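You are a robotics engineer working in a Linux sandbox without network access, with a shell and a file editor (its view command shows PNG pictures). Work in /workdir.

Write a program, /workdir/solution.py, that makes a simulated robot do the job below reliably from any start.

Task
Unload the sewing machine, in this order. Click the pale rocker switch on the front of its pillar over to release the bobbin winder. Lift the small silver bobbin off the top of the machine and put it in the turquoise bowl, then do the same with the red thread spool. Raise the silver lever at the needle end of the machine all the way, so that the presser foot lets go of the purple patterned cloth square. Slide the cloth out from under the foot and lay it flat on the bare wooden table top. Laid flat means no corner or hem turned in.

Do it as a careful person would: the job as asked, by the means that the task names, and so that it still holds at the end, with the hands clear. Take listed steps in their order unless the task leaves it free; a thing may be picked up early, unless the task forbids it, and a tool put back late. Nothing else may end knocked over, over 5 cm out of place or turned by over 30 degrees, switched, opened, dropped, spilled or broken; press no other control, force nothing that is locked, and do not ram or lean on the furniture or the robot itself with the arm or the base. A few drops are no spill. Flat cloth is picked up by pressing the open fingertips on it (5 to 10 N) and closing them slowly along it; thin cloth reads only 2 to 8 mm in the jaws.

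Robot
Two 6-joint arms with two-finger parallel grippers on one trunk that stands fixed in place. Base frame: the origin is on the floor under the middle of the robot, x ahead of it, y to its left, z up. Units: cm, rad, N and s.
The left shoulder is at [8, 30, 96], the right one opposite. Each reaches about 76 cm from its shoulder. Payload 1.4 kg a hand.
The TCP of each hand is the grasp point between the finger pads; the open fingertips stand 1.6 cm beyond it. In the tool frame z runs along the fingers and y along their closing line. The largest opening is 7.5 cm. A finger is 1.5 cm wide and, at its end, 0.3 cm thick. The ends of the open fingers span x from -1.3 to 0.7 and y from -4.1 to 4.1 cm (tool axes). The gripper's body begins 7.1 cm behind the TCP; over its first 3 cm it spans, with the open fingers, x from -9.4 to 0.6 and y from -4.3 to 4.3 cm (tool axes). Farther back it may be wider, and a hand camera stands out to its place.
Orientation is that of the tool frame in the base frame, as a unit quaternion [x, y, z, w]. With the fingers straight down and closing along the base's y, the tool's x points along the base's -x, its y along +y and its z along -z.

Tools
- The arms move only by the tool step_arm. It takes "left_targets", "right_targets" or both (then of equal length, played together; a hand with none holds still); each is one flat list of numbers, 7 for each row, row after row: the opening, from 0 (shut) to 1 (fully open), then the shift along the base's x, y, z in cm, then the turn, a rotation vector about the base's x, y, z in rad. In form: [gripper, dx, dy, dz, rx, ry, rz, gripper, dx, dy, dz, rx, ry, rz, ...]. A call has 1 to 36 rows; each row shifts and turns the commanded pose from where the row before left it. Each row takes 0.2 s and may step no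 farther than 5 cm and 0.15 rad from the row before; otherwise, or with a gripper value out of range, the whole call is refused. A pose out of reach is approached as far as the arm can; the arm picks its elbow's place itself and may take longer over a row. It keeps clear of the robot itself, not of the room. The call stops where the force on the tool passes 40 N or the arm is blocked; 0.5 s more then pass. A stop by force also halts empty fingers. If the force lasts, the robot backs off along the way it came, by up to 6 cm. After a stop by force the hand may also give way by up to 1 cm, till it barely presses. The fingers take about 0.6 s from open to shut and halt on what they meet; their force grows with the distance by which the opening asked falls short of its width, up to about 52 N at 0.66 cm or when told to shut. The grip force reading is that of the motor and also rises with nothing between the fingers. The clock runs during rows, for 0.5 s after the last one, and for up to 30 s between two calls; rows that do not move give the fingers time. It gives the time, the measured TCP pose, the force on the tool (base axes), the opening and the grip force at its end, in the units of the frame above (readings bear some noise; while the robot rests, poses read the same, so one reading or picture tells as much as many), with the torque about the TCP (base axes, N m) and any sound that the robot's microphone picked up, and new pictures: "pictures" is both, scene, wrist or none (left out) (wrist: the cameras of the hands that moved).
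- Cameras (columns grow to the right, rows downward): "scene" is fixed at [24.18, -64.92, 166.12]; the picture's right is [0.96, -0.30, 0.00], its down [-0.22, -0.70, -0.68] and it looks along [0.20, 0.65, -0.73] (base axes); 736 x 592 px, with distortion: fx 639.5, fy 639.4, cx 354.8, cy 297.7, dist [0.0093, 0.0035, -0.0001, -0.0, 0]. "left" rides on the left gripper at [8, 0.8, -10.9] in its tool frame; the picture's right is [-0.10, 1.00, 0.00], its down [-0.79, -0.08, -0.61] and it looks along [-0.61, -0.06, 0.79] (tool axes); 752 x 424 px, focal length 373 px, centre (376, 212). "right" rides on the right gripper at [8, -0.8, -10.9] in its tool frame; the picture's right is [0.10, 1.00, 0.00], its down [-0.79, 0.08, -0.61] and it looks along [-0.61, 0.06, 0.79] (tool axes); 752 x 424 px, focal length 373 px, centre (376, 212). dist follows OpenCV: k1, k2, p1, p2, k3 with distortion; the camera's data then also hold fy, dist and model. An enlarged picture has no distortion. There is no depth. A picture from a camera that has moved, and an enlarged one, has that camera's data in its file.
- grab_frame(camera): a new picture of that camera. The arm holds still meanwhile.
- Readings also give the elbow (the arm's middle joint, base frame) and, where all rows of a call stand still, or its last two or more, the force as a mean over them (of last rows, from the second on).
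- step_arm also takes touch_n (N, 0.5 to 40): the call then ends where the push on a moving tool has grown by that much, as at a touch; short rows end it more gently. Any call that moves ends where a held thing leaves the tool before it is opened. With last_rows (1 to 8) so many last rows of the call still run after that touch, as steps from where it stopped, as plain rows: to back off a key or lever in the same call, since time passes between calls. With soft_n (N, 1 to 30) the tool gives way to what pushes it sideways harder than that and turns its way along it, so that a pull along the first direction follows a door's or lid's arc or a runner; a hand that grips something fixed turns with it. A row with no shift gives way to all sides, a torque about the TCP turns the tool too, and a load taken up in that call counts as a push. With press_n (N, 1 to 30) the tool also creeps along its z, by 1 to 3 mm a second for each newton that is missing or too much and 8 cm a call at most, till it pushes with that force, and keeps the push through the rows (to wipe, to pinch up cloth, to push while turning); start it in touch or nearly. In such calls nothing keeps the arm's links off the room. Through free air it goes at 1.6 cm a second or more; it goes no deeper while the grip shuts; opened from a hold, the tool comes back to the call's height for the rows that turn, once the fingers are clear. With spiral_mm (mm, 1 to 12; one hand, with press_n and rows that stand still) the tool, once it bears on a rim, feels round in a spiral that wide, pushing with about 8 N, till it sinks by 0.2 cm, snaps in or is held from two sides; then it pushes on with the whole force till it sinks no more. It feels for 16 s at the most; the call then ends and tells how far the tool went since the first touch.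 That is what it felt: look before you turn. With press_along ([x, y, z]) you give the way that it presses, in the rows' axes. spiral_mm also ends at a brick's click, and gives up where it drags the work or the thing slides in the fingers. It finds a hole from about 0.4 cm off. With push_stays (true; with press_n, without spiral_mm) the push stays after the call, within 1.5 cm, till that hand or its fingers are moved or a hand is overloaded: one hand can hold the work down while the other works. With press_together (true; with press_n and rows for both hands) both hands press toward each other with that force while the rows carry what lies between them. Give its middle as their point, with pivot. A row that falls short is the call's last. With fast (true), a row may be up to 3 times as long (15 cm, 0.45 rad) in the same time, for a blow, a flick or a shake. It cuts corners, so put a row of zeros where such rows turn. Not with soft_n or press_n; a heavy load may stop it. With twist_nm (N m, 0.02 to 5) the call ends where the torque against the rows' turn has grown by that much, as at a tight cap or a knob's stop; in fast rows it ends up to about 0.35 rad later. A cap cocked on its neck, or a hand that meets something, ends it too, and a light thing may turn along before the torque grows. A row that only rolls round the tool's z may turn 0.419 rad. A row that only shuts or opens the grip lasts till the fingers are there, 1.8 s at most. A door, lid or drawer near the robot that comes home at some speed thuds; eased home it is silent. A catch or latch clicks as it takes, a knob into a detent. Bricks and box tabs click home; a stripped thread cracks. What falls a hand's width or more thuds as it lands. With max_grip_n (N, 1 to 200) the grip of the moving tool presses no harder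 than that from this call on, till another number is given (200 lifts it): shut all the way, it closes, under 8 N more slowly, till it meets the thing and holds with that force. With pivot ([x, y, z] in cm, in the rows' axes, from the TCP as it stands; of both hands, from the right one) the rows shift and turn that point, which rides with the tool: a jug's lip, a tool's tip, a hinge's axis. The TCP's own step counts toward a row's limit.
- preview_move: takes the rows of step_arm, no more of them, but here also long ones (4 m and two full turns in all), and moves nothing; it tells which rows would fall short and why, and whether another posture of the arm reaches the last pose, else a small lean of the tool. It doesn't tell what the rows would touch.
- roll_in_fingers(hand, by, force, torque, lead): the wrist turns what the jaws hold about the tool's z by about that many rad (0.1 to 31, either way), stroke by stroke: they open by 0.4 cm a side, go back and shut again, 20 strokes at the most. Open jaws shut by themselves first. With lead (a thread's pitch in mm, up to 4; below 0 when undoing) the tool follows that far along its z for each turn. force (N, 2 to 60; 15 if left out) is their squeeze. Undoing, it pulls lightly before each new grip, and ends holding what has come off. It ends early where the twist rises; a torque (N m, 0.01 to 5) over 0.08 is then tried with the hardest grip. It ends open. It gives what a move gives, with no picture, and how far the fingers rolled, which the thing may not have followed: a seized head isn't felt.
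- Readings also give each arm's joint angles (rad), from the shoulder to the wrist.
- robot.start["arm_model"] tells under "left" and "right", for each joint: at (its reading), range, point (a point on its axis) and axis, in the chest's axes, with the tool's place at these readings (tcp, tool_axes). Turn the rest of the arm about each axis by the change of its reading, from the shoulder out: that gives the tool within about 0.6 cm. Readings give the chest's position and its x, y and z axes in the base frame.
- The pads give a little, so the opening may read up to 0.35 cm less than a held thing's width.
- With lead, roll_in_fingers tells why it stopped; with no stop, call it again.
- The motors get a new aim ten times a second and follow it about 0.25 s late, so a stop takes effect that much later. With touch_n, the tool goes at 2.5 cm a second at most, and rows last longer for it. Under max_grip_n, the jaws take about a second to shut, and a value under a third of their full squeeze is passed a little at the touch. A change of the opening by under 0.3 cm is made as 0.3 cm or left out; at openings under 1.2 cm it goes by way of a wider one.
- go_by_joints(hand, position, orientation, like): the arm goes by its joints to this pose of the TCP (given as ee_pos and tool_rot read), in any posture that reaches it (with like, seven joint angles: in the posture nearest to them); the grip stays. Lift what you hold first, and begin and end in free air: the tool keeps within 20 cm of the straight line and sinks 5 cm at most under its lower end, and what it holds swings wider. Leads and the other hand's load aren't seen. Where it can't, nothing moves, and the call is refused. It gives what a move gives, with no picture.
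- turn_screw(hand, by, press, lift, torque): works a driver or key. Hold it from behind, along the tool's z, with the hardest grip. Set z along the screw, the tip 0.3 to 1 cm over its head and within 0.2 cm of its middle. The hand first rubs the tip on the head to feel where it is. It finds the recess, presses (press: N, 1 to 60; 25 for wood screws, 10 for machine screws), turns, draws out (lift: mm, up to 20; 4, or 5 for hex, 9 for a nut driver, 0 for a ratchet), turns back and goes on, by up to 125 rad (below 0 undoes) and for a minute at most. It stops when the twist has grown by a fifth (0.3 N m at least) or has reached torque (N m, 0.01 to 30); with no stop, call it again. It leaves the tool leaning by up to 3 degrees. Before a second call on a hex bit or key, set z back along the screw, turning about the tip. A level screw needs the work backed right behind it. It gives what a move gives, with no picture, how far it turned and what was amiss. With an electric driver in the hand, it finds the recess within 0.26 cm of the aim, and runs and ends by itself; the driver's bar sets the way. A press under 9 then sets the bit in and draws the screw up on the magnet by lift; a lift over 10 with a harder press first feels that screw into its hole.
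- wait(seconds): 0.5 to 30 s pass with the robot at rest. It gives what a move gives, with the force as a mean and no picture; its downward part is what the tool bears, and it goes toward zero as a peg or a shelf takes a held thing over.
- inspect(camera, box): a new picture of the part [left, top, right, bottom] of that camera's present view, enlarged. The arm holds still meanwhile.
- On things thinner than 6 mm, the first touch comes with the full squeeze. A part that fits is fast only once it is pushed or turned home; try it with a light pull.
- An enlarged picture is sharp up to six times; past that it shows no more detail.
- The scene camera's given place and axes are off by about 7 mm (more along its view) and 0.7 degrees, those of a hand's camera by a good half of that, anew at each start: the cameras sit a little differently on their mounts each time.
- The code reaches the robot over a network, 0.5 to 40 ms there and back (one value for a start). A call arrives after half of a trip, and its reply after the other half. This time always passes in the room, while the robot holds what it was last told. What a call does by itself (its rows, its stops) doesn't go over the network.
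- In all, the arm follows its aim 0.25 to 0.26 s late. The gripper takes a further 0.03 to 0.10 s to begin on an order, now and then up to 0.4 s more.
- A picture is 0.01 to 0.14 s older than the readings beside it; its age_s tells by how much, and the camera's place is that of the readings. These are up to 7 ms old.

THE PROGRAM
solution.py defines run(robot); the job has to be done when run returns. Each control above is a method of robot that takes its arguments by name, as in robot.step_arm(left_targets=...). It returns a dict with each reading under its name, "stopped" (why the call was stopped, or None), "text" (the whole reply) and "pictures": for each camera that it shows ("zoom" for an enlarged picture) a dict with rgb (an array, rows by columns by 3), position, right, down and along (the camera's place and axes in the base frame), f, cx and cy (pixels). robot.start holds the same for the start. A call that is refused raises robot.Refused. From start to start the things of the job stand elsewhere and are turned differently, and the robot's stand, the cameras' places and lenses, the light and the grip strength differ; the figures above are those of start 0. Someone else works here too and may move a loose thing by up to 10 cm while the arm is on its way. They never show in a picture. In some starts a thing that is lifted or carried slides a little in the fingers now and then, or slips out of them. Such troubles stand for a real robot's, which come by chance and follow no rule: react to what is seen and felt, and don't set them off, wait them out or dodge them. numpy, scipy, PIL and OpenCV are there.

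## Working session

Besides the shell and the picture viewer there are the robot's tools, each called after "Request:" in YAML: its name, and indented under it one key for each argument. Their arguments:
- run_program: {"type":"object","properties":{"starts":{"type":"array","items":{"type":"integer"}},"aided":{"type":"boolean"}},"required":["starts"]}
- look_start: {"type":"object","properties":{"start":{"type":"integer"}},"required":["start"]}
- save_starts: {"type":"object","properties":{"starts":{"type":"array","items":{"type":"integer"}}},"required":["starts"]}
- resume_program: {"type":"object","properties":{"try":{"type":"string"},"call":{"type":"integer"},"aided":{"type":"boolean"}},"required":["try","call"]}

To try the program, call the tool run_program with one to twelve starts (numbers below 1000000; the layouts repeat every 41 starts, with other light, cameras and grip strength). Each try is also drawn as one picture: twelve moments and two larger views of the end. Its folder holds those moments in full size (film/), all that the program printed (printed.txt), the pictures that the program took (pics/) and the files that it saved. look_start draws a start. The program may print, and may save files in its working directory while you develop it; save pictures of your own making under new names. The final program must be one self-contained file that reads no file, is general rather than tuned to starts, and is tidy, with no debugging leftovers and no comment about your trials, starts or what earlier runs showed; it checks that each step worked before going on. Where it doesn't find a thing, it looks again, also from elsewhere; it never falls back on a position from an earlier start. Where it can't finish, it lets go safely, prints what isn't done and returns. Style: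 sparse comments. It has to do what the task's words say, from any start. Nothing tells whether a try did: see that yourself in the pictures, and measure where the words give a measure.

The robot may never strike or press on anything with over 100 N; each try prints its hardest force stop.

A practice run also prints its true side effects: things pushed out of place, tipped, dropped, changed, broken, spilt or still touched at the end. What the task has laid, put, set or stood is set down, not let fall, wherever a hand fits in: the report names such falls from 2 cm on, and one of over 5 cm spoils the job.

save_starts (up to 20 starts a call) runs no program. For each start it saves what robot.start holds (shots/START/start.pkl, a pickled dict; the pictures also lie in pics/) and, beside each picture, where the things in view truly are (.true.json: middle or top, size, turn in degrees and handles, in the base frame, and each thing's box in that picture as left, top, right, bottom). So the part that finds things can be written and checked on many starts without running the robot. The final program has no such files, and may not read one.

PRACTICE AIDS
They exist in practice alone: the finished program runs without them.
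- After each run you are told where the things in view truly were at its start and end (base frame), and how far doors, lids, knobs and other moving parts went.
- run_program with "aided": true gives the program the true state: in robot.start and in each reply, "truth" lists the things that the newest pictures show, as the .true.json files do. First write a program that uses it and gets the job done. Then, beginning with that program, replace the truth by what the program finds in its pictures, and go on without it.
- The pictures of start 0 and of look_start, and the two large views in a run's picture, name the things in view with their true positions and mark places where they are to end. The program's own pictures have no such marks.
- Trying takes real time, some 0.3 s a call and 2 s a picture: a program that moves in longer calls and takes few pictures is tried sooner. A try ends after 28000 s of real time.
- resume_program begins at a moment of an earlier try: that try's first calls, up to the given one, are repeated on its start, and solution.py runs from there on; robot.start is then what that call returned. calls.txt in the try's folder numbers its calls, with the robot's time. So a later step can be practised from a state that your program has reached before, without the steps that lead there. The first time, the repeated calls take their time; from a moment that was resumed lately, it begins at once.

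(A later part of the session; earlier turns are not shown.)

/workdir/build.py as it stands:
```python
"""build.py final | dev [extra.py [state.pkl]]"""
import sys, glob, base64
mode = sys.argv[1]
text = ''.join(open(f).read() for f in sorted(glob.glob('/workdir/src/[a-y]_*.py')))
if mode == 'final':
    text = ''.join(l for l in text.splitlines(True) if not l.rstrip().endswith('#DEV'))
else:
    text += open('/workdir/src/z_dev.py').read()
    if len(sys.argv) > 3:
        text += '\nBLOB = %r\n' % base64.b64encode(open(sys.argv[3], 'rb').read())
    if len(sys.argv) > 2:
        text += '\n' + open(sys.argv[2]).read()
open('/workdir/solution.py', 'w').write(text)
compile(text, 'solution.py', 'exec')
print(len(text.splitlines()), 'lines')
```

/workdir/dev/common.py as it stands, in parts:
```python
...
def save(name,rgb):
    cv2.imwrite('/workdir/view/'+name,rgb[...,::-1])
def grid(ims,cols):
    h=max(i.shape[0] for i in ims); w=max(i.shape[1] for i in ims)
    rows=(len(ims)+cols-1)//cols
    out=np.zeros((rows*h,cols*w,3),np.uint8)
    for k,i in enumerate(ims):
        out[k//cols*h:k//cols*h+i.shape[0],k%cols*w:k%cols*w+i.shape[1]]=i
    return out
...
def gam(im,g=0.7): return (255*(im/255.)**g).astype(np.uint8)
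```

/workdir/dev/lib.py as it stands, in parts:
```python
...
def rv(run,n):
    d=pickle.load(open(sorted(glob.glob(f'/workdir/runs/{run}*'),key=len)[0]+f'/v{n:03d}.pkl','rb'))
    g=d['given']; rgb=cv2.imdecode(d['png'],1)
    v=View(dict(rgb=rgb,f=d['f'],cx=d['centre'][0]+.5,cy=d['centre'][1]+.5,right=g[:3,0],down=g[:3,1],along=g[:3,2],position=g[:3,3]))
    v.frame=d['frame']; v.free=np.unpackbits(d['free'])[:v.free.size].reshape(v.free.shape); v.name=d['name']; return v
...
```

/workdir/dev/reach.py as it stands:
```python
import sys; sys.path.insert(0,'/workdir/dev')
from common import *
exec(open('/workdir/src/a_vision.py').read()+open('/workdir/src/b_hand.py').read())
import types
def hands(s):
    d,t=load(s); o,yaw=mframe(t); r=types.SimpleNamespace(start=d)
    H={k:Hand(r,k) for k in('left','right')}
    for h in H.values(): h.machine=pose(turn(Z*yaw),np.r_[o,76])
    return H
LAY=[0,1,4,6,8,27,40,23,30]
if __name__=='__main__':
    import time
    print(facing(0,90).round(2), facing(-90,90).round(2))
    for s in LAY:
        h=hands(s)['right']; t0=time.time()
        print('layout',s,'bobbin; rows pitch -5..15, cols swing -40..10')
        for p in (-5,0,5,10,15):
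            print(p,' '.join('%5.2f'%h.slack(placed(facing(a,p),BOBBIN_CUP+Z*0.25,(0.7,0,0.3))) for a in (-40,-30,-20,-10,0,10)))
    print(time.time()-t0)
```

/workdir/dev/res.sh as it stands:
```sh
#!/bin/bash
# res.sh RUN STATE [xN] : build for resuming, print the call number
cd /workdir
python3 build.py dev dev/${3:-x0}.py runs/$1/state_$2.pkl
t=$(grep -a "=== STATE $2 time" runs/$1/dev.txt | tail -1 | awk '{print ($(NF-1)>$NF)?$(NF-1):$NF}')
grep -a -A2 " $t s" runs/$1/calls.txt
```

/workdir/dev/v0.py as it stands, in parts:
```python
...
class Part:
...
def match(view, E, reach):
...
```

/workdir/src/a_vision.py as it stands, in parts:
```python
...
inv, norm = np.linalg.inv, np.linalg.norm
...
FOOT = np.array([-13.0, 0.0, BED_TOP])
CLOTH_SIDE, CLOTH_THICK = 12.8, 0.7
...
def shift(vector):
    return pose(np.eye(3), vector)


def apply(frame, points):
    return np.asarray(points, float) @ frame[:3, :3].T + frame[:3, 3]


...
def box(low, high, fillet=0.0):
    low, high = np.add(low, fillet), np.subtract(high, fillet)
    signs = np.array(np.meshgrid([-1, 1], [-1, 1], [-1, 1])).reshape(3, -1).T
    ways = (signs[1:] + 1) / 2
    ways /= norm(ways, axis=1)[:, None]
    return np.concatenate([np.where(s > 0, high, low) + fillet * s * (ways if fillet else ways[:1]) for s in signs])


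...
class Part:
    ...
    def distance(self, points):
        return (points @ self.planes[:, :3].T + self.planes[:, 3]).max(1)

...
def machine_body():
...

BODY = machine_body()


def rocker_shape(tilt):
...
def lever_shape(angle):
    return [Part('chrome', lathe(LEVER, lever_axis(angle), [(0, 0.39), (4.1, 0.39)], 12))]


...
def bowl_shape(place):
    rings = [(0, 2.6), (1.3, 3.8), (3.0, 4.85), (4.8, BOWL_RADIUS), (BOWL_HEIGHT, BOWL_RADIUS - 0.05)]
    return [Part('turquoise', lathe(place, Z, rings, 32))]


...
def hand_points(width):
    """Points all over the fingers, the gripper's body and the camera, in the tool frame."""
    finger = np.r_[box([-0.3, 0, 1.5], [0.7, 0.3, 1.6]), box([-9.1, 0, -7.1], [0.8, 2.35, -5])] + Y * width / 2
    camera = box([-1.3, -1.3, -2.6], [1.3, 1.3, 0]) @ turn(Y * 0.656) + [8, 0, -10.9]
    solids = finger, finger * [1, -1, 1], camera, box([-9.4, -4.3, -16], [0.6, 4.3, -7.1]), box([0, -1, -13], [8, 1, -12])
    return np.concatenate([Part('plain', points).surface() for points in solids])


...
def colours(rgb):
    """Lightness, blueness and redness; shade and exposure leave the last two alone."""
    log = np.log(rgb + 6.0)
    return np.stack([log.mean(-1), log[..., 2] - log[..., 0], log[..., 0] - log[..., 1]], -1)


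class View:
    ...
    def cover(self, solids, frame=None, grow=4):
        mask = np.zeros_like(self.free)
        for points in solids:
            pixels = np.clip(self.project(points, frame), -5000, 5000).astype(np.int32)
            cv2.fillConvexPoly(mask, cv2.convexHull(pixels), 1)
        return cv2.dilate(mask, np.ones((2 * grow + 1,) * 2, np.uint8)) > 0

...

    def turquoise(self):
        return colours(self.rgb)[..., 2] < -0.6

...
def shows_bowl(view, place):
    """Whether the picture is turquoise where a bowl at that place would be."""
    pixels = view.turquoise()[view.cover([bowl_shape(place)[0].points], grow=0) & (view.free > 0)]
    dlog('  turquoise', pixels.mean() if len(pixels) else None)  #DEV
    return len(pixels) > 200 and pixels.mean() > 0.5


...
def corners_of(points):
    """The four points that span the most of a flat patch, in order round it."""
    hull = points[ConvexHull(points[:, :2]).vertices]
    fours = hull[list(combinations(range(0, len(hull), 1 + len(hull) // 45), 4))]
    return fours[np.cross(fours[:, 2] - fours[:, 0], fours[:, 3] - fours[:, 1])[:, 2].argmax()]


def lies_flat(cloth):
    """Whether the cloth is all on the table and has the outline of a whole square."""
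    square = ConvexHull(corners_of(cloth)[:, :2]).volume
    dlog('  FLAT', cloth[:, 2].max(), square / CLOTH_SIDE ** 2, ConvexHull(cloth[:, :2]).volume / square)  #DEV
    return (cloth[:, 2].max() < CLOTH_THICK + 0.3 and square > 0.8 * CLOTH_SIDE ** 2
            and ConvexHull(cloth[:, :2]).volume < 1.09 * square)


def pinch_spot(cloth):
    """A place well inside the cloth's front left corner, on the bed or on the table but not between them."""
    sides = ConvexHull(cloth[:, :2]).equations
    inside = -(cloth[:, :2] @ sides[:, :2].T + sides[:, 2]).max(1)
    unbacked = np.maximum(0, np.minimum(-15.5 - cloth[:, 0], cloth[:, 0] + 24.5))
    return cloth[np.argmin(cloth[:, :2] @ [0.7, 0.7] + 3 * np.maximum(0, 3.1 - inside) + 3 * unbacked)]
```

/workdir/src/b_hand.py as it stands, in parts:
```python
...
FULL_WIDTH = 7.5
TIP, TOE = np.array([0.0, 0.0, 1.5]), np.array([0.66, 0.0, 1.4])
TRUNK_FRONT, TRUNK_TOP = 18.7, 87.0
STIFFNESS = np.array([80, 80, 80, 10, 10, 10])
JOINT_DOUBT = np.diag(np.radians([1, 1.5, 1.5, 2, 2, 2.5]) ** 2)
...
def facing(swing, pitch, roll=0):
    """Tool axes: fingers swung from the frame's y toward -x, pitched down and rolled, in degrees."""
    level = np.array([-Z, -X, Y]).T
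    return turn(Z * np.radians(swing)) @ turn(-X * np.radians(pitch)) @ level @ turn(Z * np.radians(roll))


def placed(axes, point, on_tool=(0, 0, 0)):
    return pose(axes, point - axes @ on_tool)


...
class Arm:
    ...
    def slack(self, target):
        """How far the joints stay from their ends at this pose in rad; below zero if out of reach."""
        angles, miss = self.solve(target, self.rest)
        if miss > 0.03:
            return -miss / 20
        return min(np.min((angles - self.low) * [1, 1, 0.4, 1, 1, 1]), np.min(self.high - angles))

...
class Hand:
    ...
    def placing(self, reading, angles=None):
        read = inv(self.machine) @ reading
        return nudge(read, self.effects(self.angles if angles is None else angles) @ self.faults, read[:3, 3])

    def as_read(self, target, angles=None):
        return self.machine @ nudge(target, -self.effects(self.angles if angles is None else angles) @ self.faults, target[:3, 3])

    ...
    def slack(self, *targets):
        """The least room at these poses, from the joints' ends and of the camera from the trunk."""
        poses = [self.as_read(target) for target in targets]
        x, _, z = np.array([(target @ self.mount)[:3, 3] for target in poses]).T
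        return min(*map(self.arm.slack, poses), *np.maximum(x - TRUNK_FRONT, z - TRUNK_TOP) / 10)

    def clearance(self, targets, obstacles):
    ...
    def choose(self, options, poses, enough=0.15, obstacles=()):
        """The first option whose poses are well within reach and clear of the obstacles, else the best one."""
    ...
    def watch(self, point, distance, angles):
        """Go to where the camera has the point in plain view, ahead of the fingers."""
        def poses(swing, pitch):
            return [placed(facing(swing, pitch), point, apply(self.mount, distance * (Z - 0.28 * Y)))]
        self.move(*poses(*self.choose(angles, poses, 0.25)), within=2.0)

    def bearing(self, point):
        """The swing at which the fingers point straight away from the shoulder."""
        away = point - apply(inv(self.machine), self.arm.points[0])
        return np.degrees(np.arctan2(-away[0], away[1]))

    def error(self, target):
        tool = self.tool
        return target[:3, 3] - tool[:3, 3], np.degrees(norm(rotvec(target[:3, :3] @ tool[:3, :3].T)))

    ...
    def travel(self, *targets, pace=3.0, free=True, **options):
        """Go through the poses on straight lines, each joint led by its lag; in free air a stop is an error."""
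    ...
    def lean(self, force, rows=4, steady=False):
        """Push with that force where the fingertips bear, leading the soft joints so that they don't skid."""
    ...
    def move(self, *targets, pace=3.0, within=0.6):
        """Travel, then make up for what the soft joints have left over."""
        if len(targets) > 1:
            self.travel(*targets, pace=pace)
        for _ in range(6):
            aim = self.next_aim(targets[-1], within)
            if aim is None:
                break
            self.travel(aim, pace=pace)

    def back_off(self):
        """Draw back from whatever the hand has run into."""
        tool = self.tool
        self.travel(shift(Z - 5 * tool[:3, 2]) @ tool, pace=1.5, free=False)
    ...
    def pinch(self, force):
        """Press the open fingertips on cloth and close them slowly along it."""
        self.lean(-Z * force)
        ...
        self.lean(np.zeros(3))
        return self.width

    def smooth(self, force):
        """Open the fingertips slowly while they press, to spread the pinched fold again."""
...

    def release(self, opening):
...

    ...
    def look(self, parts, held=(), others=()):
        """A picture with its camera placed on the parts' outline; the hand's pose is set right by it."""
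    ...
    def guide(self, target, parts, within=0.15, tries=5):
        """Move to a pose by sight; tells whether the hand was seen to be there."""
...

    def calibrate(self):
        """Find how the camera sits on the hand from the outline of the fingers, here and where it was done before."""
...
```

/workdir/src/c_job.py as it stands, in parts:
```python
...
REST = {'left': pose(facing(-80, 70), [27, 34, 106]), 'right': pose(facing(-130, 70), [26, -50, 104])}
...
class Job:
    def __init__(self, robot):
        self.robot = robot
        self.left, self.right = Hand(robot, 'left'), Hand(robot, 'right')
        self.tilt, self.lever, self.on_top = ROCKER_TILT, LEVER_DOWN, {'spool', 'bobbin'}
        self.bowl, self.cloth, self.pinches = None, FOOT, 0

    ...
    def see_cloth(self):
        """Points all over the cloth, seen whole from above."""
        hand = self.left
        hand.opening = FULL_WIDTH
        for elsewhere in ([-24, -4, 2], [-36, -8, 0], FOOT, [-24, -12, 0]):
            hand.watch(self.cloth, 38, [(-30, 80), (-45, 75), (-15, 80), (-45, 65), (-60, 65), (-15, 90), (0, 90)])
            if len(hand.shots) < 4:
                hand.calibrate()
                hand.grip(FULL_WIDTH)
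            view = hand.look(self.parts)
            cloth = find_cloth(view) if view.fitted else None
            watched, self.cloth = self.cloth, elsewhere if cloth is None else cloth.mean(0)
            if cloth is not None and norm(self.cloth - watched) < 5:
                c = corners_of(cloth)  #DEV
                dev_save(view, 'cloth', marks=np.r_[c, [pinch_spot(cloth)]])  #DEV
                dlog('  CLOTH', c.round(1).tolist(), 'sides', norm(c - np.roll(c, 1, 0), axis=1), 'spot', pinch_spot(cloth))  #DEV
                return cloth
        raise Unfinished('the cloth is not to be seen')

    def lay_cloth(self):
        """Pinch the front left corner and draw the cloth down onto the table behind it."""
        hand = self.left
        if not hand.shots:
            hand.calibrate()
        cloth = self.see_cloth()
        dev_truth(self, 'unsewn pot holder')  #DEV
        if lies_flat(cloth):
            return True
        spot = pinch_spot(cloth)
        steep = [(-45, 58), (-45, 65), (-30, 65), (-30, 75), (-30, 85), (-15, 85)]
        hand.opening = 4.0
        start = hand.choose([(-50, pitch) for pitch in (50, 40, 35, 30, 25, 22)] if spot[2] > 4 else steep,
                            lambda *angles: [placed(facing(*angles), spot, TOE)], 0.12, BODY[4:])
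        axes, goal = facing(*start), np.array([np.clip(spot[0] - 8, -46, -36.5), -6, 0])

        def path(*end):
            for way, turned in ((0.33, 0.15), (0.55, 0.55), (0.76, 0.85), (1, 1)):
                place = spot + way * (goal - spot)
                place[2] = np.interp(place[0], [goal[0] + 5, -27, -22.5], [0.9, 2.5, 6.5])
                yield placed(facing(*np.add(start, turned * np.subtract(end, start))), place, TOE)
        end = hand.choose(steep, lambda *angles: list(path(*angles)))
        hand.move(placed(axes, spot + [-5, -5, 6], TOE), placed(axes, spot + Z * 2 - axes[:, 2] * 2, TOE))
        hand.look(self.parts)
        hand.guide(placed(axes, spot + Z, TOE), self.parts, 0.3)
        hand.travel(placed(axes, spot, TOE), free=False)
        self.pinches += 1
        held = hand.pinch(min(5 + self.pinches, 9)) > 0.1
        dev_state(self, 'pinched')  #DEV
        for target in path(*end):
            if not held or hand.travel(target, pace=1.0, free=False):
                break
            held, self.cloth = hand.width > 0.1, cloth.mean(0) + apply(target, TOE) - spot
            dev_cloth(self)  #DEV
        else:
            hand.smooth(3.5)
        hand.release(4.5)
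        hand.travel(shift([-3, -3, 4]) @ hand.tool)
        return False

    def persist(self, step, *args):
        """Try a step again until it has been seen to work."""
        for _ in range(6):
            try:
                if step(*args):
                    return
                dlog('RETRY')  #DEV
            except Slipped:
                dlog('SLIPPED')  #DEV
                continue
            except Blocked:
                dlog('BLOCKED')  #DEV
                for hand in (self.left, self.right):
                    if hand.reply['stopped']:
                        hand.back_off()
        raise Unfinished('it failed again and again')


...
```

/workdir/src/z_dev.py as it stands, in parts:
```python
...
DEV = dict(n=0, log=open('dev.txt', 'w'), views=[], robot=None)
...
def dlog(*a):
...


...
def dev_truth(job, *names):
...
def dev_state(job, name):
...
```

```bash
cd /workdir && python3 - <<'E'
import re
p='src/b_hand.py'; t=open(p).read()
t=t.replace("TRUNK_FRONT, TRUNK_TOP = 18.7, 87.0\n","TRUNK, SHOULDER_RADIUS = Part('plain', box([-20, -40, 0], [17, 40, 85.3])), 6.0\n")
t=t.replace('''        """The least room at these poses, from the joints' ends and of the camera from the trunk."""
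        poses = [self.as_read(target) for target in targets]
        x, _, z = np.array([(target @ self.mount)[:3, 3] for target in poses]).T
        return min(*map(self.arm.slack, poses), *np.maximum(x - TRUNK_FRONT, z - TRUNK_TOP) / 10)
''','''        """The least room at these poses, from the joints' ends and from the robot's own body."""
        poses = [self.as_read(target) for target in targets]
        points = np.concatenate([apply(target, hand_points(FULL_WIDTH)) for target in poses])
        room = min(TRUNK.distance(points).min(), norm(points - self.arm.points[1], axis=1).min() - SHOULDER_RADIUS)
        return min(room / 10, *map(self.arm.slack, poses))
''')
open(p,'w').write(t)
E
cat > dev/t23.py <<'E'
from reach import *
np.set_printoptions(precision=1,suppress=True,linewidth=200)
for s in [4,8,30,23,1]:
    h=hands(s)['left']; print('layout',s,h.arm.points[1], 'bearing',h.bearing(np.array([-34,-5,0])))
    for dist in (38,30):
      for p in (105,95,85,75):
        row=[]
        for a in (-75,-60,-45,-30,-15,0,20):
            T=placed(facing(a,p),np.array([-34,-5,0.]),apply(h.mount,dist*(Z-0.28*Y)))
            eye=(h.machine@T@h.mount)[:3,3]
            hid=16+(16-eye[0])*(84-76)/(eye[2]-84) if eye[0]<16 else 16
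            c=apply(h.machine,[[-44,-8,0],[-33,-15,0]])[:,0].min()
            row.append('%5.2f/%4.1f'%(h.slack(T),c-hid))
        print(dist,p,' '.join(row))
E
cd dev && python3 t23.py
```

```text
layout 4 [ 8. 30. 96.] bearing -74.27153943821219
38 105 -0.48/ 5.2 -0.45/ 5.2 -0.38/ 5.2 -0.28/ 5.2 -0.18/ 5.2 -0.07/ 5.2  0.05/ 5.2
38 95 -0.03/ 5.2 -0.02/ 5.2 -0.01/ 5.2  0.01/ 5.2  0.03/ 5.2  0.05/ 5.2  0.08/ 5.2
38 85  0.16/ 5.1  0.15/ 4.5  0.14/ 4.2  0.13/ 4.3  0.12/ 4.7  0.10/ 5.2  0.07/ 5.2
38 75  0.27/ 3.4  0.26/ 2.5  0.24/ 2.1  0.20/ 2.2  0.16/ 2.9  0.10/ 4.1 -0.04/ 5.2
30 105  0.06/ 5.2  0.07/ 5.2  0.10/ 5.2  0.15/ 5.2  0.20/ 5.2  0.27/ 5.2  0.36/ 5.2
30 95  0.28/ 5.2  0.29/ 5.2  0.30/ 5.2  0.31/ 5.2  0.33/ 5.2  0.35/ 5.2  0.39/ 5.2
30 85  0.47/ 5.2  0.47/ 5.2  0.46/ 5.2  0.45/ 5.2  0.43/ 5.2  0.40/ 5.2  0.33/ 5.2
30 75  0.10/ 4.7  0.25/ 3.6  0.53/ 3.2  0.53/ 3.3  0.49/ 4.1  0.42/ 5.2  0.12/ 5.2
layout 8 [ 8. 30. 96.] bearing -60.305612732868326
38 105 -0.35/ 5.2 -0.37/ 5.2 -0.35/ 5.2 -0.29/ 5.2 -0.22/ 5.2 -0.14/ 5.2 -0.02/ 5.2
38 95 -0.01/ 5.2 -0.02/ 5.2 -0.01/ 5.2  0.00/ 5.2  0.01/ 5.2  0.03/ 5.2  0.05/ 5.2
38 85  0.13/ 5.1  0.13/ 4.5  0.12/ 4.2  0.12/ 4.3  0.11/ 4.7  0.10/ 5.2  0.08/ 5.2
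38 75  0.21/ 3.4  0.21/ 2.5  0.20/ 2.1  0.18/ 2.2  0.16/ 2.9  0.12/ 4.1  0.07/ 5.2
30 105  0.12/ 5.2  0.11/ 5.2  0.12/ 5.2  0.14/ 5.2  0.18/ 5.2  0.23/ 5.2  0.31/ 5.2
30 95  0.30/ 5.2  0.30/ 5.2  0.30/ 5.2  0.31/ 5.2  0.32/ 5.2  0.34/ 5.2  0.36/ 5.2
30 85  0.46/ 5.2  0.46/ 5.2  0.46/ 5.2  0.45/ 5.2  0.43/ 5.2  0.42/ 5.2  0.39/ 5.2
30 75  0.08/ 4.7 -0.06/ 3.7  0.09/ 3.2  0.52/ 3.4  0.51/ 4.1  0.46/ 5.2  0.33/ 5.2
layout 30 [ 8. 30. 96.] bearing -39.73721666598952
38 105 -1.71/22.1 -1.78/22.1 -1.80/22.1 -1.78/22.1 -1.73/22.1 -1.63/22.1 -1.45/22.1
38 95 -1.24/22.1 -1.25/22.1 -1.24/22.1 -1.23/22.1 -1.21/22.1 -1.17/22.1 -1.12/22.1
38 85 -0.65/22.1 -0.56/22.1 -0.50/22.1 -0.49/22.1 -0.53/22.1 -0.60/22.1 -0.76/22.1
38 75  0.07/22.1  0.22/22.1  0.29/22.1  0.29/22.1  0.22/22.1  0.06/22.1 -0.38/22.1
30 105 -1.56/22.1 -1.64/22.1 -1.67/22.1 -1.66/22.1 -1.60/22.1 -1.50/22.1 -1.29/22.1
30 95 -1.13/22.1 -1.17/22.1 -1.18/22.1 -1.17/22.1 -1.13/22.1 -1.08/22.1 -0.97/22.1
30 85 -0.57/22.1 -0.51/22.1 -0.48/22.1 -0.47/22.1 -0.49/22.1 -0.52/22.1 -0.60/22.1
30 75  0.20/22.1  0.27/22.1  0.30/22.1  0.30/22.1  0.27/22.1  0.20/22.1 -0.15/22.1
layout 23 [ 8. 30. 96.] bearing -16.083576919448042
38 105 -1.49/32.0 -1.61/32.0 -1.69/32.0 -1.74/32.0 -1.74/32.0 -1.71/32.0 -1.60/32.0
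38 95 -1.16/32.0 -1.17/32.0 -1.18/32.0 -1.18/32.0 -1.17/32.0 -1.15/32.0 -1.11/32.0
38 85 -0.80/32.0 -0.65/32.0 -0.54/32.0 -0.46/32.0 -0.43/32.0 -0.44/32.0 -0.51/32.0
38 75 -0.42/32.0 -0.08/32.0  0.18/32.0  0.28/32.0  0.32/32.0  0.29/32.0  0.14/32.0
30 105 -1.28/32.0 -1.43/32.0 -1.53/32.0 -1.59/32.0 -1.60/32.0 -1.57/32.0 -1.46/32.0
30 95 -0.96/32.0 -1.03/32.0 -1.07/32.0 -1.09/32.0 -1.09/32.0 -1.07/32.0 -1.00/32.0
30 85 -0.59/32.0 -0.50/32.0 -0.42/32.0 -0.37/32.0 -0.34/32.0 -0.34/32.0 -0.39/32.0
30 75 -0.13/32.0  0.18/32.0  0.27/32.0  0.32/32.0  0.34/32.0  0.33/32.0  0.26/32.0
layout 1 [ 8. 30. 96.] bearing -73.34691167372306
38 105 -1.10/19.3 -1.08/19.3 -1.01/19.3 -0.90/19.3 -0.77/19.3 -0.64/19.3 -0.43/19.3
38 95 -0.67/19.3 -0.67/19.3 -0.67/19.3 -0.67/19.3 -0.68/19.3 -0.67/19.3 -0.39/19.3
38 85  0.09/19.3  0.09/19.3  0.07/19.3  0.03/19.3 -0.04/19.3 -0.17/19.3 -0.58/19.3
38 75  0.43/19.3  0.41/19.3  0.36/19.3  0.27/19.3  0.15/19.3 -0.04/19.3 -0.64/19.3
30 105 -0.81/19.3 -0.79/19.3 -0.71/19.3 -0.58/19.3 -0.49/19.3 -0.18/19.3  0.15/19.3
30 95 -0.33/19.3 -0.26/19.3 -0.16/19.3 -0.06/19.3  0.02/19.3  0.09/19.3  0.17/19.3
30 85  0.32/19.3  0.32/19.3  0.31/19.3  0.28/19.3  0.25/19.3  0.21/19.3  0.15/19.3
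30 75  0.58/19.3  0.57/19.3  0.55/19.3  0.52/19.3  0.41/19.3  0.28/19.3  0.08/19.3
```

```bash
cd /workdir && python3 - <<'E'
p='src/a_vision.py'; t=open(p).read()
t=t.replace("BODY = machine_body()\n","BODY = machine_body()\nIRON = Part('plain', box([-58, 8.2, 0], [-30, 19.8, 15]))\n")
a=t.index("def lies_flat")
t=t[:a]+'''def lies_flat(cloth):
    """Whether the cloth has the outline of a whole square."""
    square = ConvexHull(corners_of(cloth)[:, :2]).volume
    dlog('  FLAT', cloth[:, 2].max(), square / CLOTH_SIDE ** 2, ConvexHull(cloth[:, :2]).volume / square)  #DEV
    return square > 0.87 * CLOTH_SIDE ** 2 and ConvexHull(cloth[:, :2]).volume < 1.16 * square


def depth_inside(cloth):
    sides = ConvexHull(cloth[:, :2]).equations
    return -(cloth[:, :2] @ sides[:, :2].T + sides[:, 2]).max(1)


def pinch_spot(cloth):
    """A place well inside the cloth's front left corner, on the bed or on the table but not between them."""
    unbacked = np.maximum(0, np.minimum(-15.5 - cloth[:, 0], cloth[:, 0] + 24.5))
    return cloth[np.argmin(cloth[:, :2] @ [0.7, 0.7] + 3 * np.maximum(0, 3.1 - depth_inside(cloth)) + 3 * unbacked)]


def true_diagonal(cloth):
    """Where the corner that falls short ought to be, and the corner opposite."""
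    corners = corners_of(cloth)
    corners = np.roll(corners, -norm(corners - corners[:, None], axis=2).sum(1).argmin(), 0)
    sides = corners[[1, 3]] - corners[2]
    way = (sides / norm(sides, axis=1)[:, None]).sum(0)
    return corners[2] + way / norm(way) * CLOTH_SIDE * 2 ** 0.5, corners[2]
'''
open(p,'w').write(t)

p='src/b_hand.py'; t=open(p).read()
t=t.replace("self.move(*poses(*self.choose(angles, poses, 0.25)), within=2.0)","self.move(*poses(*self.choose(angles, poses, 0.25, OBSTACLES)), within=2.0)")
t=t.replace("STIFFNESS = np","OBSTACLES = BODY[1:3] + BODY[4:] + lever_shape(0) + [IRON]\nSTIFFNESS = np")
t=t.replace('''            self.travel(aim, pace=pace)

''','''            self.travel(aim, pace=pace)
            if 'out of reach' in self.reply['text']:
                break

''')
open(p,'w').write(t)

p='src/c_job.py'; t=open(p).read()
a=t.index("    def lay_cloth(self)"); b=t.index("    def persist(")
t=t[:a]+'''    def lay_cloth(self):
        if not self.left.shots:
            self.left.calibrate()
        cloth = self.see_cloth()
        dev_truth(self, 'unsewn pot holder')  #DEV
        if BODY[1].distance(cloth * [1, 1, 0] + Z * 2).min() < 0.8:
            self.draw_cloth(cloth)
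        elif lies_flat(cloth):
            return True
        else:
            self.stroke_cloth(cloth)
        return False

    def touch_cloth(self, axes, spot):
        """Set the fingertips on the cloth; tells whether they were seen to get there."""
        hand = self.left
        hand.move(placed(axes, spot + Z * 4 - axes[:, 2] * 5, TOE), placed(axes, spot + Z * 2 - axes[:, 2] * 2, TOE))
        hand.look(self.parts)
        hand.guide(placed(axes, spot + Z, TOE), self.parts, 0.3, 3)
        if norm(hand.error(placed(axes, spot + Z, TOE))[0]) > 0.8:
            return False
        hand.travel(placed(axes, spot, TOE), free=False)
        return True

    def draw_cloth(self, cloth):
        """Pinch the front left corner and draw the cloth down onto the table, that corner first."""
        hand, spot = self.left, pinch_spot(cloth)
        hand.opening = 4.0
        start = hand.choose([(-50, pitch) for pitch in ((50, 40, 35, 30, 25, 22) if spot[2] > 4 else (58, 65, 75, 50))],
                            lambda *angles: [placed(facing(*angles), spot, TOE)], 0.12, OBSTACLES[2:])
        goal = np.array([np.clip(spot[0] - 6, -41, -37), -7, 0])

        def path(*end):
            for way, turned in ((0.33, 0.15), (0.55, 0.55), (0.76, 0.85), (1, 1)):
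                place = spot + way * (goal - spot)
                place[2] = np.interp(place[0], [goal[0], -32, -27, -22.5], [0.9, 1.8, 4.0, 6.5])
                yield placed(facing(*np.add(start, turned * np.subtract(end, start))), place, TOE)
        end = hand.choose([(swing, pitch) for swing in (-75, -65, -50) for pitch in (58, 65, 75, 85)],
                          lambda *angles: list(path(*angles)))
        self.pinches += 1
        held = self.touch_cloth(facing(*start), spot) and hand.pinch(min(5 + self.pinches, 9)) > 0.1
        dev_state(self, 'pinched')  #DEV
        for target in path(*end):
            if not held or hand.travel(target, pace=1.0, free=False):
                break
            held, self.cloth = hand.width > 0.1, cloth.mean(0) + apply(target, TOE) - spot
            dev_cloth(self)  #DEV
        else:
            hand.smooth(3.5)
        hand.release(4.5)
        hand.travel(shift([-3, -2, 4]) @ hand.tool)

    def stroke_cloth(self, cloth):
        """Stroke the short corner outward, or every third time the one opposite."""
        hand = self.left
        self.strokes += 1
        corner = true_diagonal(cloth)[self.strokes % 3 == 0]
        spot = cloth[np.argmin(norm(cloth - corner, axis=1) + 3 * np.maximum(0, 1.6 - depth_inside(cloth)))]
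        goal = corner + (spot - corner) / norm(spot - corner) * (1 if self.strokes % 3 else -2)
        goal[0] = min(goal[0], -24.5)
        dlog('  STROKE', spot, goal)  #DEV
        hand.opening = 1.5
        angles = hand.choose([(swing, pitch) for pitch in (80, 70, 60) for swing in (-45, -70, -20, 10)],
                             lambda *angles: [placed(facing(*angles), end, TOE) for end in (spot, goal)], 0.15, OBSTACLES)
        if self.touch_cloth(facing(*angles), spot) and not hand.lean(-Z * 5):
            hand.travel(shift(goal - spot) @ hand.tool, pace=0.6, free=False)
            dev_cloth(self)  #DEV
            hand.lean(np.zeros(3))
        hand.travel(shift(Z * 5) @ hand.tool)

'''+t[b:]
t=t.replace("self.bowl, self.cloth, self.pinches = None, FOOT, 0","self.bowl, self.cloth, self.pinches, self.strokes = None, FOOT, 0, 0")
t=t.replace("hand.watch(self.cloth, 38, [(-30, 80), (-45, 75), (-15, 80), (-45, 65), (-60, 65), (-15, 90), (0, 90)])",
"hand.watch(self.cloth, 33, [(swing, pitch) for pitch in (85, 75, 65) for swing in (-45, -30, -60, -15)])")
open(p,'w').write(t)
E
cat > dev/x8.py <<'E'
_start = dev_start
def dev_start(job):
    _start(job)
    job.strokes = getattr(job, 'strokes', 0)
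    job.left.shots = [0] * 4
    return 6
def dev_cloth(job):
    dev_truth(job, 'unsewn pot holder')
#VAR
E
bash dev/res.sh 033_start9 7 x8; tail -3 runs/033_start9/calls.txt
```

```text
1367 lines
154 187.7 s step_arm
155 187.7 s grab_frame
153 185.5 s grab_frame
154 187.7 s step_arm
155 187.7 s grab_frame
```

Request:
resume_program:
  try: "033_start9"
  call: 155
  aided: true

```text
start 9: the program ran to its end; ended at 206 s after 16 calls; force stops 0; side effects: none; picture: runs/036_start9/film.png
truly, at the start (base frame, cm): bobbin winder clutch middle [76.9, -22.1, 95.0], turned to 16.0 degrees (shut 0.0, open 16.0); bobbin middle [81.0, -20.2, 101.2], turned -135.0 degrees; turquoise bowl middle [58.5, -26.3, 78.5], turned -24.0 degrees; red thread spool middle [75.7, -14.8, 102.4], turned -135.0 degrees; presser foot lever middle [60.4, 2.1, 90.3], turned to 50.0 degrees (shut 0.0, open 50.0); unsewn pot holder middle [62.3, -3.8, 81.8], its own corners [[52.9, -3.5, 81.9], [61.8, -12.7, 81.8], [71.4, -4.3, 81.8], [62.5, 5.0, 81.8]], 100% lying open; mending table top [47.4, 14.8, 76.0], turned -45.0 degrees; iron heat dial middle [52.0, 28.6, 83.9], turned to 0.0 degrees (shut 0.0, open 270.0); iron middle [50.9, 29.7, 83.6], turned -45.0 degrees; iron cord middle [39.4, 52.8, 80.9]; iron plug middle [41.6, 60.0, 99.0], turned -45.0 degrees; thread tension knob middle [59.9, -4.5, 94.5], turned to 0.0 degrees (shut 0.0, open 240.0); creased tea towel middle [8.7, 40.8, 77.5], its own corners [[-13.3, 44.4, 77.5], [10.4, 20.7, 77.5], [28.8, 36.6, 77.5], [5.0, 60.4, 77.5]], 100% lying open; table ironing board middle [8.5, 41.0, 76.7], turned -45.0 degrees; presser foot middle [63.4, -1.7, 83.7], slid to 1.2 (shut 0.0, open 1.2);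 stitch length knob middle [76.5, -22.5, 89.0], turned to 0.0 degrees (shut 0.0, open 180.0)
truly, at the end (base frame, cm): bobbin winder clutch middle [76.9, -22.1, 95.1], turned to 0.0 degrees (shut 0.0, open 16.0); bobbin middle [58.1, -24.5, 77.4], turned 102.0 degrees; turquoise bowl middle [58.6, -26.3, 78.5], turned -24.0 degrees; red thread spool middle [58.5, -26.7, 77.9], turned -78.0 degrees; presser foot lever middle [59.9, 2.6, 92.0], turned to 0.0 degrees (shut 0.0, open 50.0); unsewn pot holder middle [45.5, 13.5, 76.4], its own corners [[37.8, 18.5, 76.5], [40.8, 6.1, 76.3], [53.2, 8.9, 76.3], [50.1, 20.7, 76.3]], 100% lying open; mending table top [47.4, 14.8, 76.0], turned -45.0 degrees; iron heat dial middle [52.0, 28.6, 83.9], turned to 0.0 degrees (shut 0.0, open 270.0); thread tension knob middle [59.9, -4.5, 94.5], turned to 0.0 degrees (shut 0.0, open 240.0); iron middle [50.9, 29.7, 83.6], turned -45.0 degrees; presser foot middle [63.4, -1.7, 84.9], slid to 0.0 (shut 0.0, open 1.2); creased tea towel middle [8.7, 40.8, 77.5], its own corners [[-13.3, 44.4, 77.5], [10.4, 20.7, 77.5], [28.8, 36.6, 77.5], [5.0, 60.4, 77.5]], 100% lying open; table ironing board middle [8.5, 41.0, 76.7], turned -45.0 degrees
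truly, parts that move: bobbin winder clutch turns from 0 (shut) to 16 (open) degrees: 16 at the start, 0 to 16 on the way, 0 at the end; presser foot lever turns from 0 (shut) to 50 (open) degrees: 50 at the start, 0 to 50 on the way, 0 at the end; iron heat dial turns from 0 (shut) to 270 (open) degrees: 0 at the start, 0 to 0 on the way, 0 at the end; thread tension knob turns from 0 (shut) to 240 (open) degrees: 0 at the start, 0 to 0 on the way, 0 at the end; presser foot slides from 0 (shut) to 12 (open) mm: 12 at the start, 0 to 12 on the way, 0 at the end; stitch length knob turns from 0 (shut) to 180 (open) degrees: 0 at the start, 0 to 0 on the way, 0 at the end; sewing machine flywheel turns from 0 (shut) to 360 (open) degrees: 0 at the start, 0 to 0 on the way, 0 at the end; thread drawer slides from 0 (shut) to 328 (open) mm: 0 at the start, 0 to 0 on the way, 0 at the end
```

```bash
cd /workdir; grep -av "  err " $(ls -d runs/* | tail -1)/dev.txt | cut -c1-180 | head -40
```

```text
  chose (np.float64(0.489059456791872), (-45, 75))
t189.2 l 4 d [ 2.73 -2.29 -5.27] 1  -> [-41.55 -12.28  19.8 ] pitch 75 w 7.45 g 0.1 F [0.08 0.35 1.7 ] 
  look v1 q 0.95 moved [-0.04  0.05  0.01] joints [ 0.1  0.3 -0.1  0.5 -0.4 -3.4] at [-41.59 -12.21  19.81]
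  CLOTH [[-26.2, -0.0, 0.7], [-34.4, 1.6, 0.7], [-42.0, -8.0, 0.7], [-30.4, -10.7, 0.7]] sides [11.48  8.36 12.24 11.93] spot [-37.79  -6.4    0.7 ]
  TRUTH unsewn pot holder [-33.3   -4.17   0.7 ] {'lies_open': 0.8, 'top_z': 78.5} [[-41.9, -7.8, 0.3], [-29.9, -10.7, 0.3], [-26.8, 1.1, 0.7], [-34.1, 2.0, 0.3]]
  FLAT 0.7000000000000028 0.6913698010126356 1.1719578620605415
  STROKE [-34.49  -0.82   0.7 ] [-38.22   4.53   0.7 ]
  chose (np.float64(-0.18950079678463502), (-70, 60))
t192.2 l 10 d [ 12.2    3.32 -13.45] 29  -> [-35.65  -1.54   6.14] pitch 61 w 1.55 g 0.0 F [-3.71 -2.2   0.3 ] 
  look v4 q 0.51 moved [-0.05 -0.09  0.07] joints [ 0.1  0.2  0.   0.4 -0.5 -3.5] at [-35.69  -1.62   6.2 ]
t193.9 l 5 d [ 1.39 -0.25 -2.89] 1  -> [-34.54  -0.72   3.12] pitch 60 w 1.55 g 0.0 F [-3.56 -1.78  0.6 ] 
  look v5 q 0.83 moved [-0.06 -0.07 -0.2 ] joints [ 0.1  0.2  0.   0.4 -0.5 -3.5] at [-34.59  -0.78   2.92]
t195.2 l 3 d [-0.58 -0.01 -1.21] 1  -> [-34.42  -0.86   2.21] pitch 59 w 1.55 g 0.0 F [-0.57 -0.42  1.5 ] 
t196.9 l 6 d [-2.14  0.94 -1.99] 5  -> [-34.88  -1.1    1.7 ] pitch 60 w 1.55 g 0.0 F [0.36 0.49 4.5 ] 
t200.0 l 13 d [1.4  6.49 0.7 ] 1  -> [-38.29   3.86   1.67] pitch 59 w 1.51 g 0.0 F [ 3.39 -0.34  2.7 ] 
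  TRUTH unsewn pot holder [-35.85  -1.77   0.4 ] {'lies_open': 1.0, 'top_z': 77.4} [[-44.8, -4.0, 0.5], [-33.7, -10.2, 0.3], [-27.4, 0.8, 0.4], [-37.8, 6.4, 0.3]]
t201.8 l 6 d [ 2.29 -0.59  1.91] 5  -> [-38.41   4.49   1.86] pitch 59 w 1.55 g 0.0 F [ 0.98 -0.58 -1.  ] 
t203.1 l 4 d [ 0.43 -0.61  5.39] 2  -> [-37.97   4.53   6.95] pitch 58 w 1.55 g 0.1 F [ 0.06 -0.64 -1.5 ] 
RETRY
  chose (np.float64(0.4817242593894946), (-45, 75))
t205.7 l 10 d [-14.73  -9.33  12.54] 31  -> [-41.61 -12.17  19.65] pitch 75 w 7.49 g 0.0 F [-0.97  1.15 -1.5 ] 
  look v7 q 0.99 moved [-0.01 -0.02  0.  ] joints [ 0.1  0.2 -0.   0.4 -0.4 -3.4] at [-41.58 -12.14  19.73]
  CLOTH [[-34.7, -9.8, 0.7], [-28.0, 0.7, 0.7], [-38.2, 6.8, 0.7], [-45.3, -3.4, 0.7]] sides [12.36 12.44 11.91 12.48] spot [-41.19  -2.58   0.7 ]
  TRUTH unsewn pot holder [-36.35  -1.27   0.4 ] {'lies_open': 1.0, 'top_z': 77.3} [[-45.3, -3.2, 0.5], [-34.4, -9.8, 0.3], [-27.6, 0.9, 0.3], [-38.2, 7.1, 0.3]]
  FLAT 0.7000000000000028 0.9218366749741986 1.1134175360986283
=== STATE 7 time 0 205.7
```

```bash
cd /workdir; grep -av "  err " runs/032_start27/dev.txt | awk '/STATE gripped/{f=1} f{print} /RETRY/{if(f)exit}' | grep -a -E "look|bowl|turq" | cut -c1-100; cat > dev/t24.py <<'E'
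from lib import *
import re
ims=[]
for run in ('032_start27','032_start11'):
    L=open('/workdir/runs/%s/dev.txt'%run,errors='ignore').read().splitlines()
    ids=[];last=None
    for l in L:
        m=re.match(r'  look v(\d+)',l)
        if m: last=int(m[1])
        if 'turquoise' in l and 'TRUTH' not in l: ids.append(last)
    for i in ids[1:3]:
        v=rv(run,i); im=gam(v.raw,0.75).copy()
        m=v.turquoise(); im2=im.copy(); im2[m]=(0,255,0); im2[v.free==0]//=3
        ims+=[cv2.resize(x[::-1,::-1],None,fx=0.6,fy=0.6) for x in (im,im2)]
save('a.png',grid(ims,4))
E
cd dev; python3 t24.py
```

```text
  look v17 q 0.92 moved [-0.17  0.07  0.16] joints [-0.4  0.1 -0.2 -0.9 -2.2  0.9] at [ 11.08 -20.32
  bowl [ 13.78 -18.38   0.  ]
  turquoise 0.7392963625521765
  look v18 q 0.82 moved [-0.01 -0.   -0.06] joints [-0.4  0.1 -0.2 -0.9 -2.2  0.9] at [ 13.67 -18.52
  bowl [ 13.77 -18.44   0.  ]
  turquoise 0.6450516737811728
  look v19 q 0.65 moved [ 0.06 -0.01 -0.03] joints [-0.4  0.1 -0.2 -0.9 -2.2  0.9] at [ 14.01 -18.42
  bowl None
  turquoise 0.40344218556236144
  look v20 q 0.84 moved [ 0.12 -0.02  0.04] joints [-0.4  0.2 -0.3 -1.  -2.2  1. ] at [  6.98 -24.29
  bowl [ 13.77 -18.31   0.  ]
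  look v21 q 0.86 moved [ 0.05 -0.05  0.07] joints [-0.4  0.2 -0.3 -1.  -2.1  1. ] at [-22.59 -26.76
  bowl [ 15.61 -16.26   0.  ]
  look v22 q 0.89 moved [-0.08  0.14  0.04] joints [-0.4  0.1 -0.2 -1.  -2.2  1. ] at [ -5.75 -27.73
  bowl [ 13.85 -18.3   -0.  ]
```

View /workdir/view/a.png

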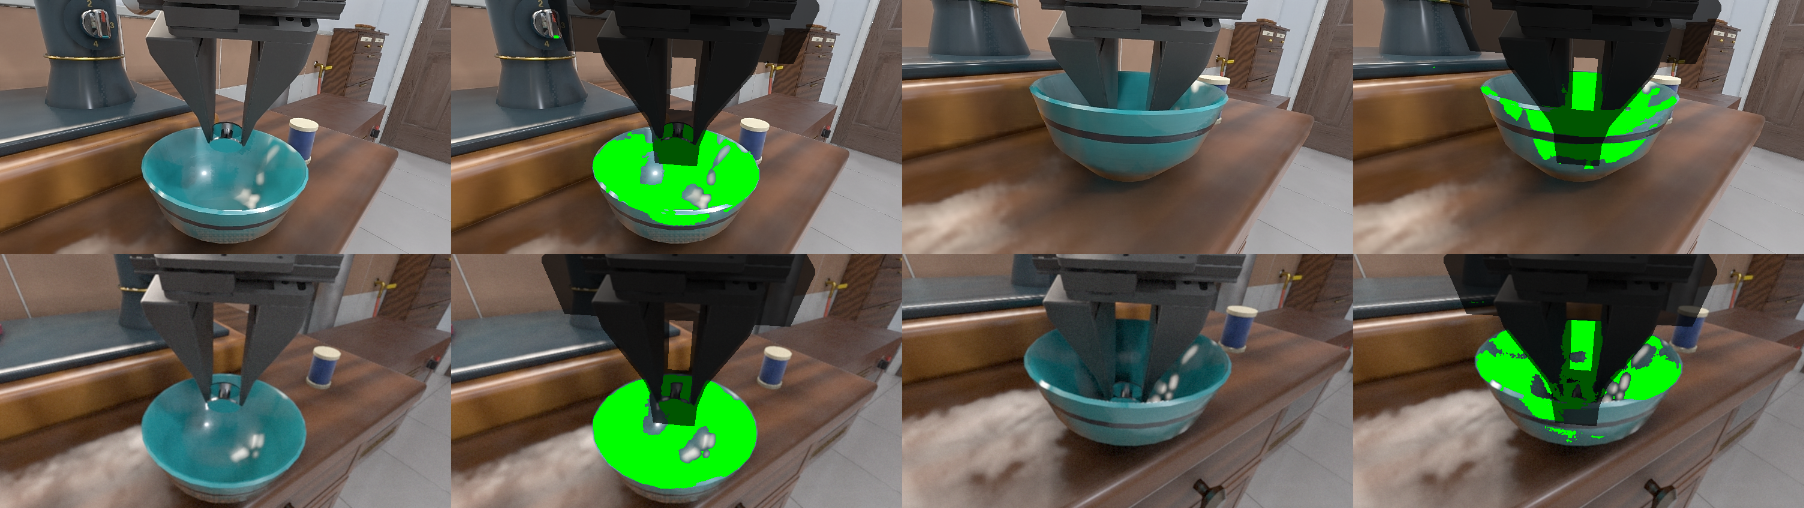

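```bash
cd /workdir; cat > dev/t25.py <<'E'
from lib import *
import re
for s in (27,11,2,3,5,7,9,10):
    run='032_start%d'%s
    L=open('/workdir/runs/%s/dev.txt'%run,errors='ignore').read().splitlines()
    ids=[];last=None
    for l in L:
        m=re.match(r'  look v(\d+)',l)
        if m: last=int(m[1])
        m=re.match(r'  bowl \[(.*)\]',l)
        if m: b=np.array(m[1].split(),float)
        if 'turquoise' in l and 'TRUTH' not in l: ids.append((last,b))
    out=[]
    for i,b in [ids[0],ids[2]]:
        v=rv(run,i); red=colours(v.rgb)[...,2]
        for th in (-0.6,-0.15):
            f=[(red<th)[v.cover([bowl_shape(b+d)[0].points],grow=0)&(v.free>0)].mean() for d in (0*X,3*X,-3*X,6*X,-6*X,-4*Y,4*Y)]
            out.append(' '.join('%2d'%(100*x) for x in f))
    print('%2d'%s,' | '.join(out))
E
cd dev; python3 t25.py
```

```text
27 73 63 49 50 30 44 60 | 92 81 64 61 41 59 71 | 40 47 18 38  5 14 29 | 80 70 34 56 12 24 60
11 77 54 41 35 24 36 63 | 92 66 51 40 29 46 71 | 51 35 20 31  9 13 63 | 88 64 35 50 15 26 80
 2 83 60 47 39 31 45 61 | 95 76 56 48 35 54 67 | 55 40 23 39 14 14 70 | 88 65 36 54 20 27 81
 3 78 55 46 36 29 44 60 | 91 67 55 40 34 53 70 | 59 49 22 39 12 16 67 | 85 69 32 56 18 26 80
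 5 84 62 47 40 28 45 63 | 95 71 55 41 32 53 70 | 65 52 26 46 12 18 67 | 94 77 39 62 17 31 79
 7 81 58 45 40 27 42 60 | 95 70 55 46 32 52 70 | 58 45 23 37  9 15 62 | 91 74 37 61 14 27 77
 9 80 56 49 38 31 46 59 | 95 71 60 41 37 58 69 | 53 46 20 41  8 15 58 | 92 77 35 60 15 28 79
10 81 53 44 33 26 44 68 | 94 65 53 36 29 53 75 | 59 39 23 23 10 15 65 | 89 55 35 37 16 24 87
```

```bash
cd /workdir && python3 - <<'E'
p='src/a_vision.py'; t=open(p).read()
t=t.replace('''    pixels = view.turquoise()[view.cover([bowl_shape(place)[0].points], grow=0) & (view.free > 0)]
''','''    pixels = view.turquoise(0.15)[view.cover([bowl_shape(place)[0].points], grow=0) & (view.free > 0)]
''').replace("pixels.mean() > 0.5\n","pixels.mean() > 0.55\n")
t=t.replace('''    def turquoise(self):
        return colours(self.rgb)[..., 2] < -0.6''','''    def turquoise(self, strength=0.6):
        return colours(self.rgb)[..., 2] < -strength''')
open(p,'w').write(t)
p='src/c_job.py'; t=open(p).read()
t=t.replace("        goal[0] = min(goal[0], -24.5)\n","        goal[:2] = np.minimum(goal[:2], [-24.5, 3.5])\n")
t=t.replace('''        elif lies_flat(cloth):
            return True
''','''        elif lies_flat(cloth):
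            hand = self.left
            hand.move(hand.placing(REST[hand.side]), within=1.5)
            return True
''')
open(p,'w').write(t)
E
sed -i 's/"F"/"F"/' dev/sum.py; cat dev/sum.py; python3 build.py dev
```

```text
import sys,glob,re
for r in sorted(glob.glob(f'/workdir/runs/{sys.argv[1]}_start*'),key=lambda r:int(r.split('start')[1])):
    t=open(r+'/dev.txt',errors='ignore').read(); out=[]; stage=0
    qs=[float(x) for x in re.findall(r'look v\d+ q (\S+)',t)]
    for l in t.splitlines():
        m=re.match(r'=== STATE (\d) ',l)
        if m: out.append('|')
        if l.startswith(('SLIPPED','BLOCKED','RETRY')): out.append(l[0])
        if 'max_grip_n' in l and "'max_grip_n': 200" not in l or "'max_grip_n': 200" in l: out.append(re.search(r' w (\S+)',l)[1])
        if 'stopped in row' in l: out.append('<'+('left' if 'left the tool' in l else 'force' if 'force on' in l else 'blocked')+'>')
        if 'heard' in l: out.append('*'+l.split('heard:')[1].strip())
        if l.startswith('  FLAT'): out.append('F%.1f/%.2f/%.2f'%tuple(map(float,l.split()[1:4])))
        if l.startswith('  LEVER'): out.append('L'+l.split()[1][:3])
        if l.startswith('  turquoise'): out.append('t'+l.split()[1][2:4])
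    print(r.split('start')[1],'q<%.2f'%min(qs or [0]),' '.join(out))
1357 lines
```

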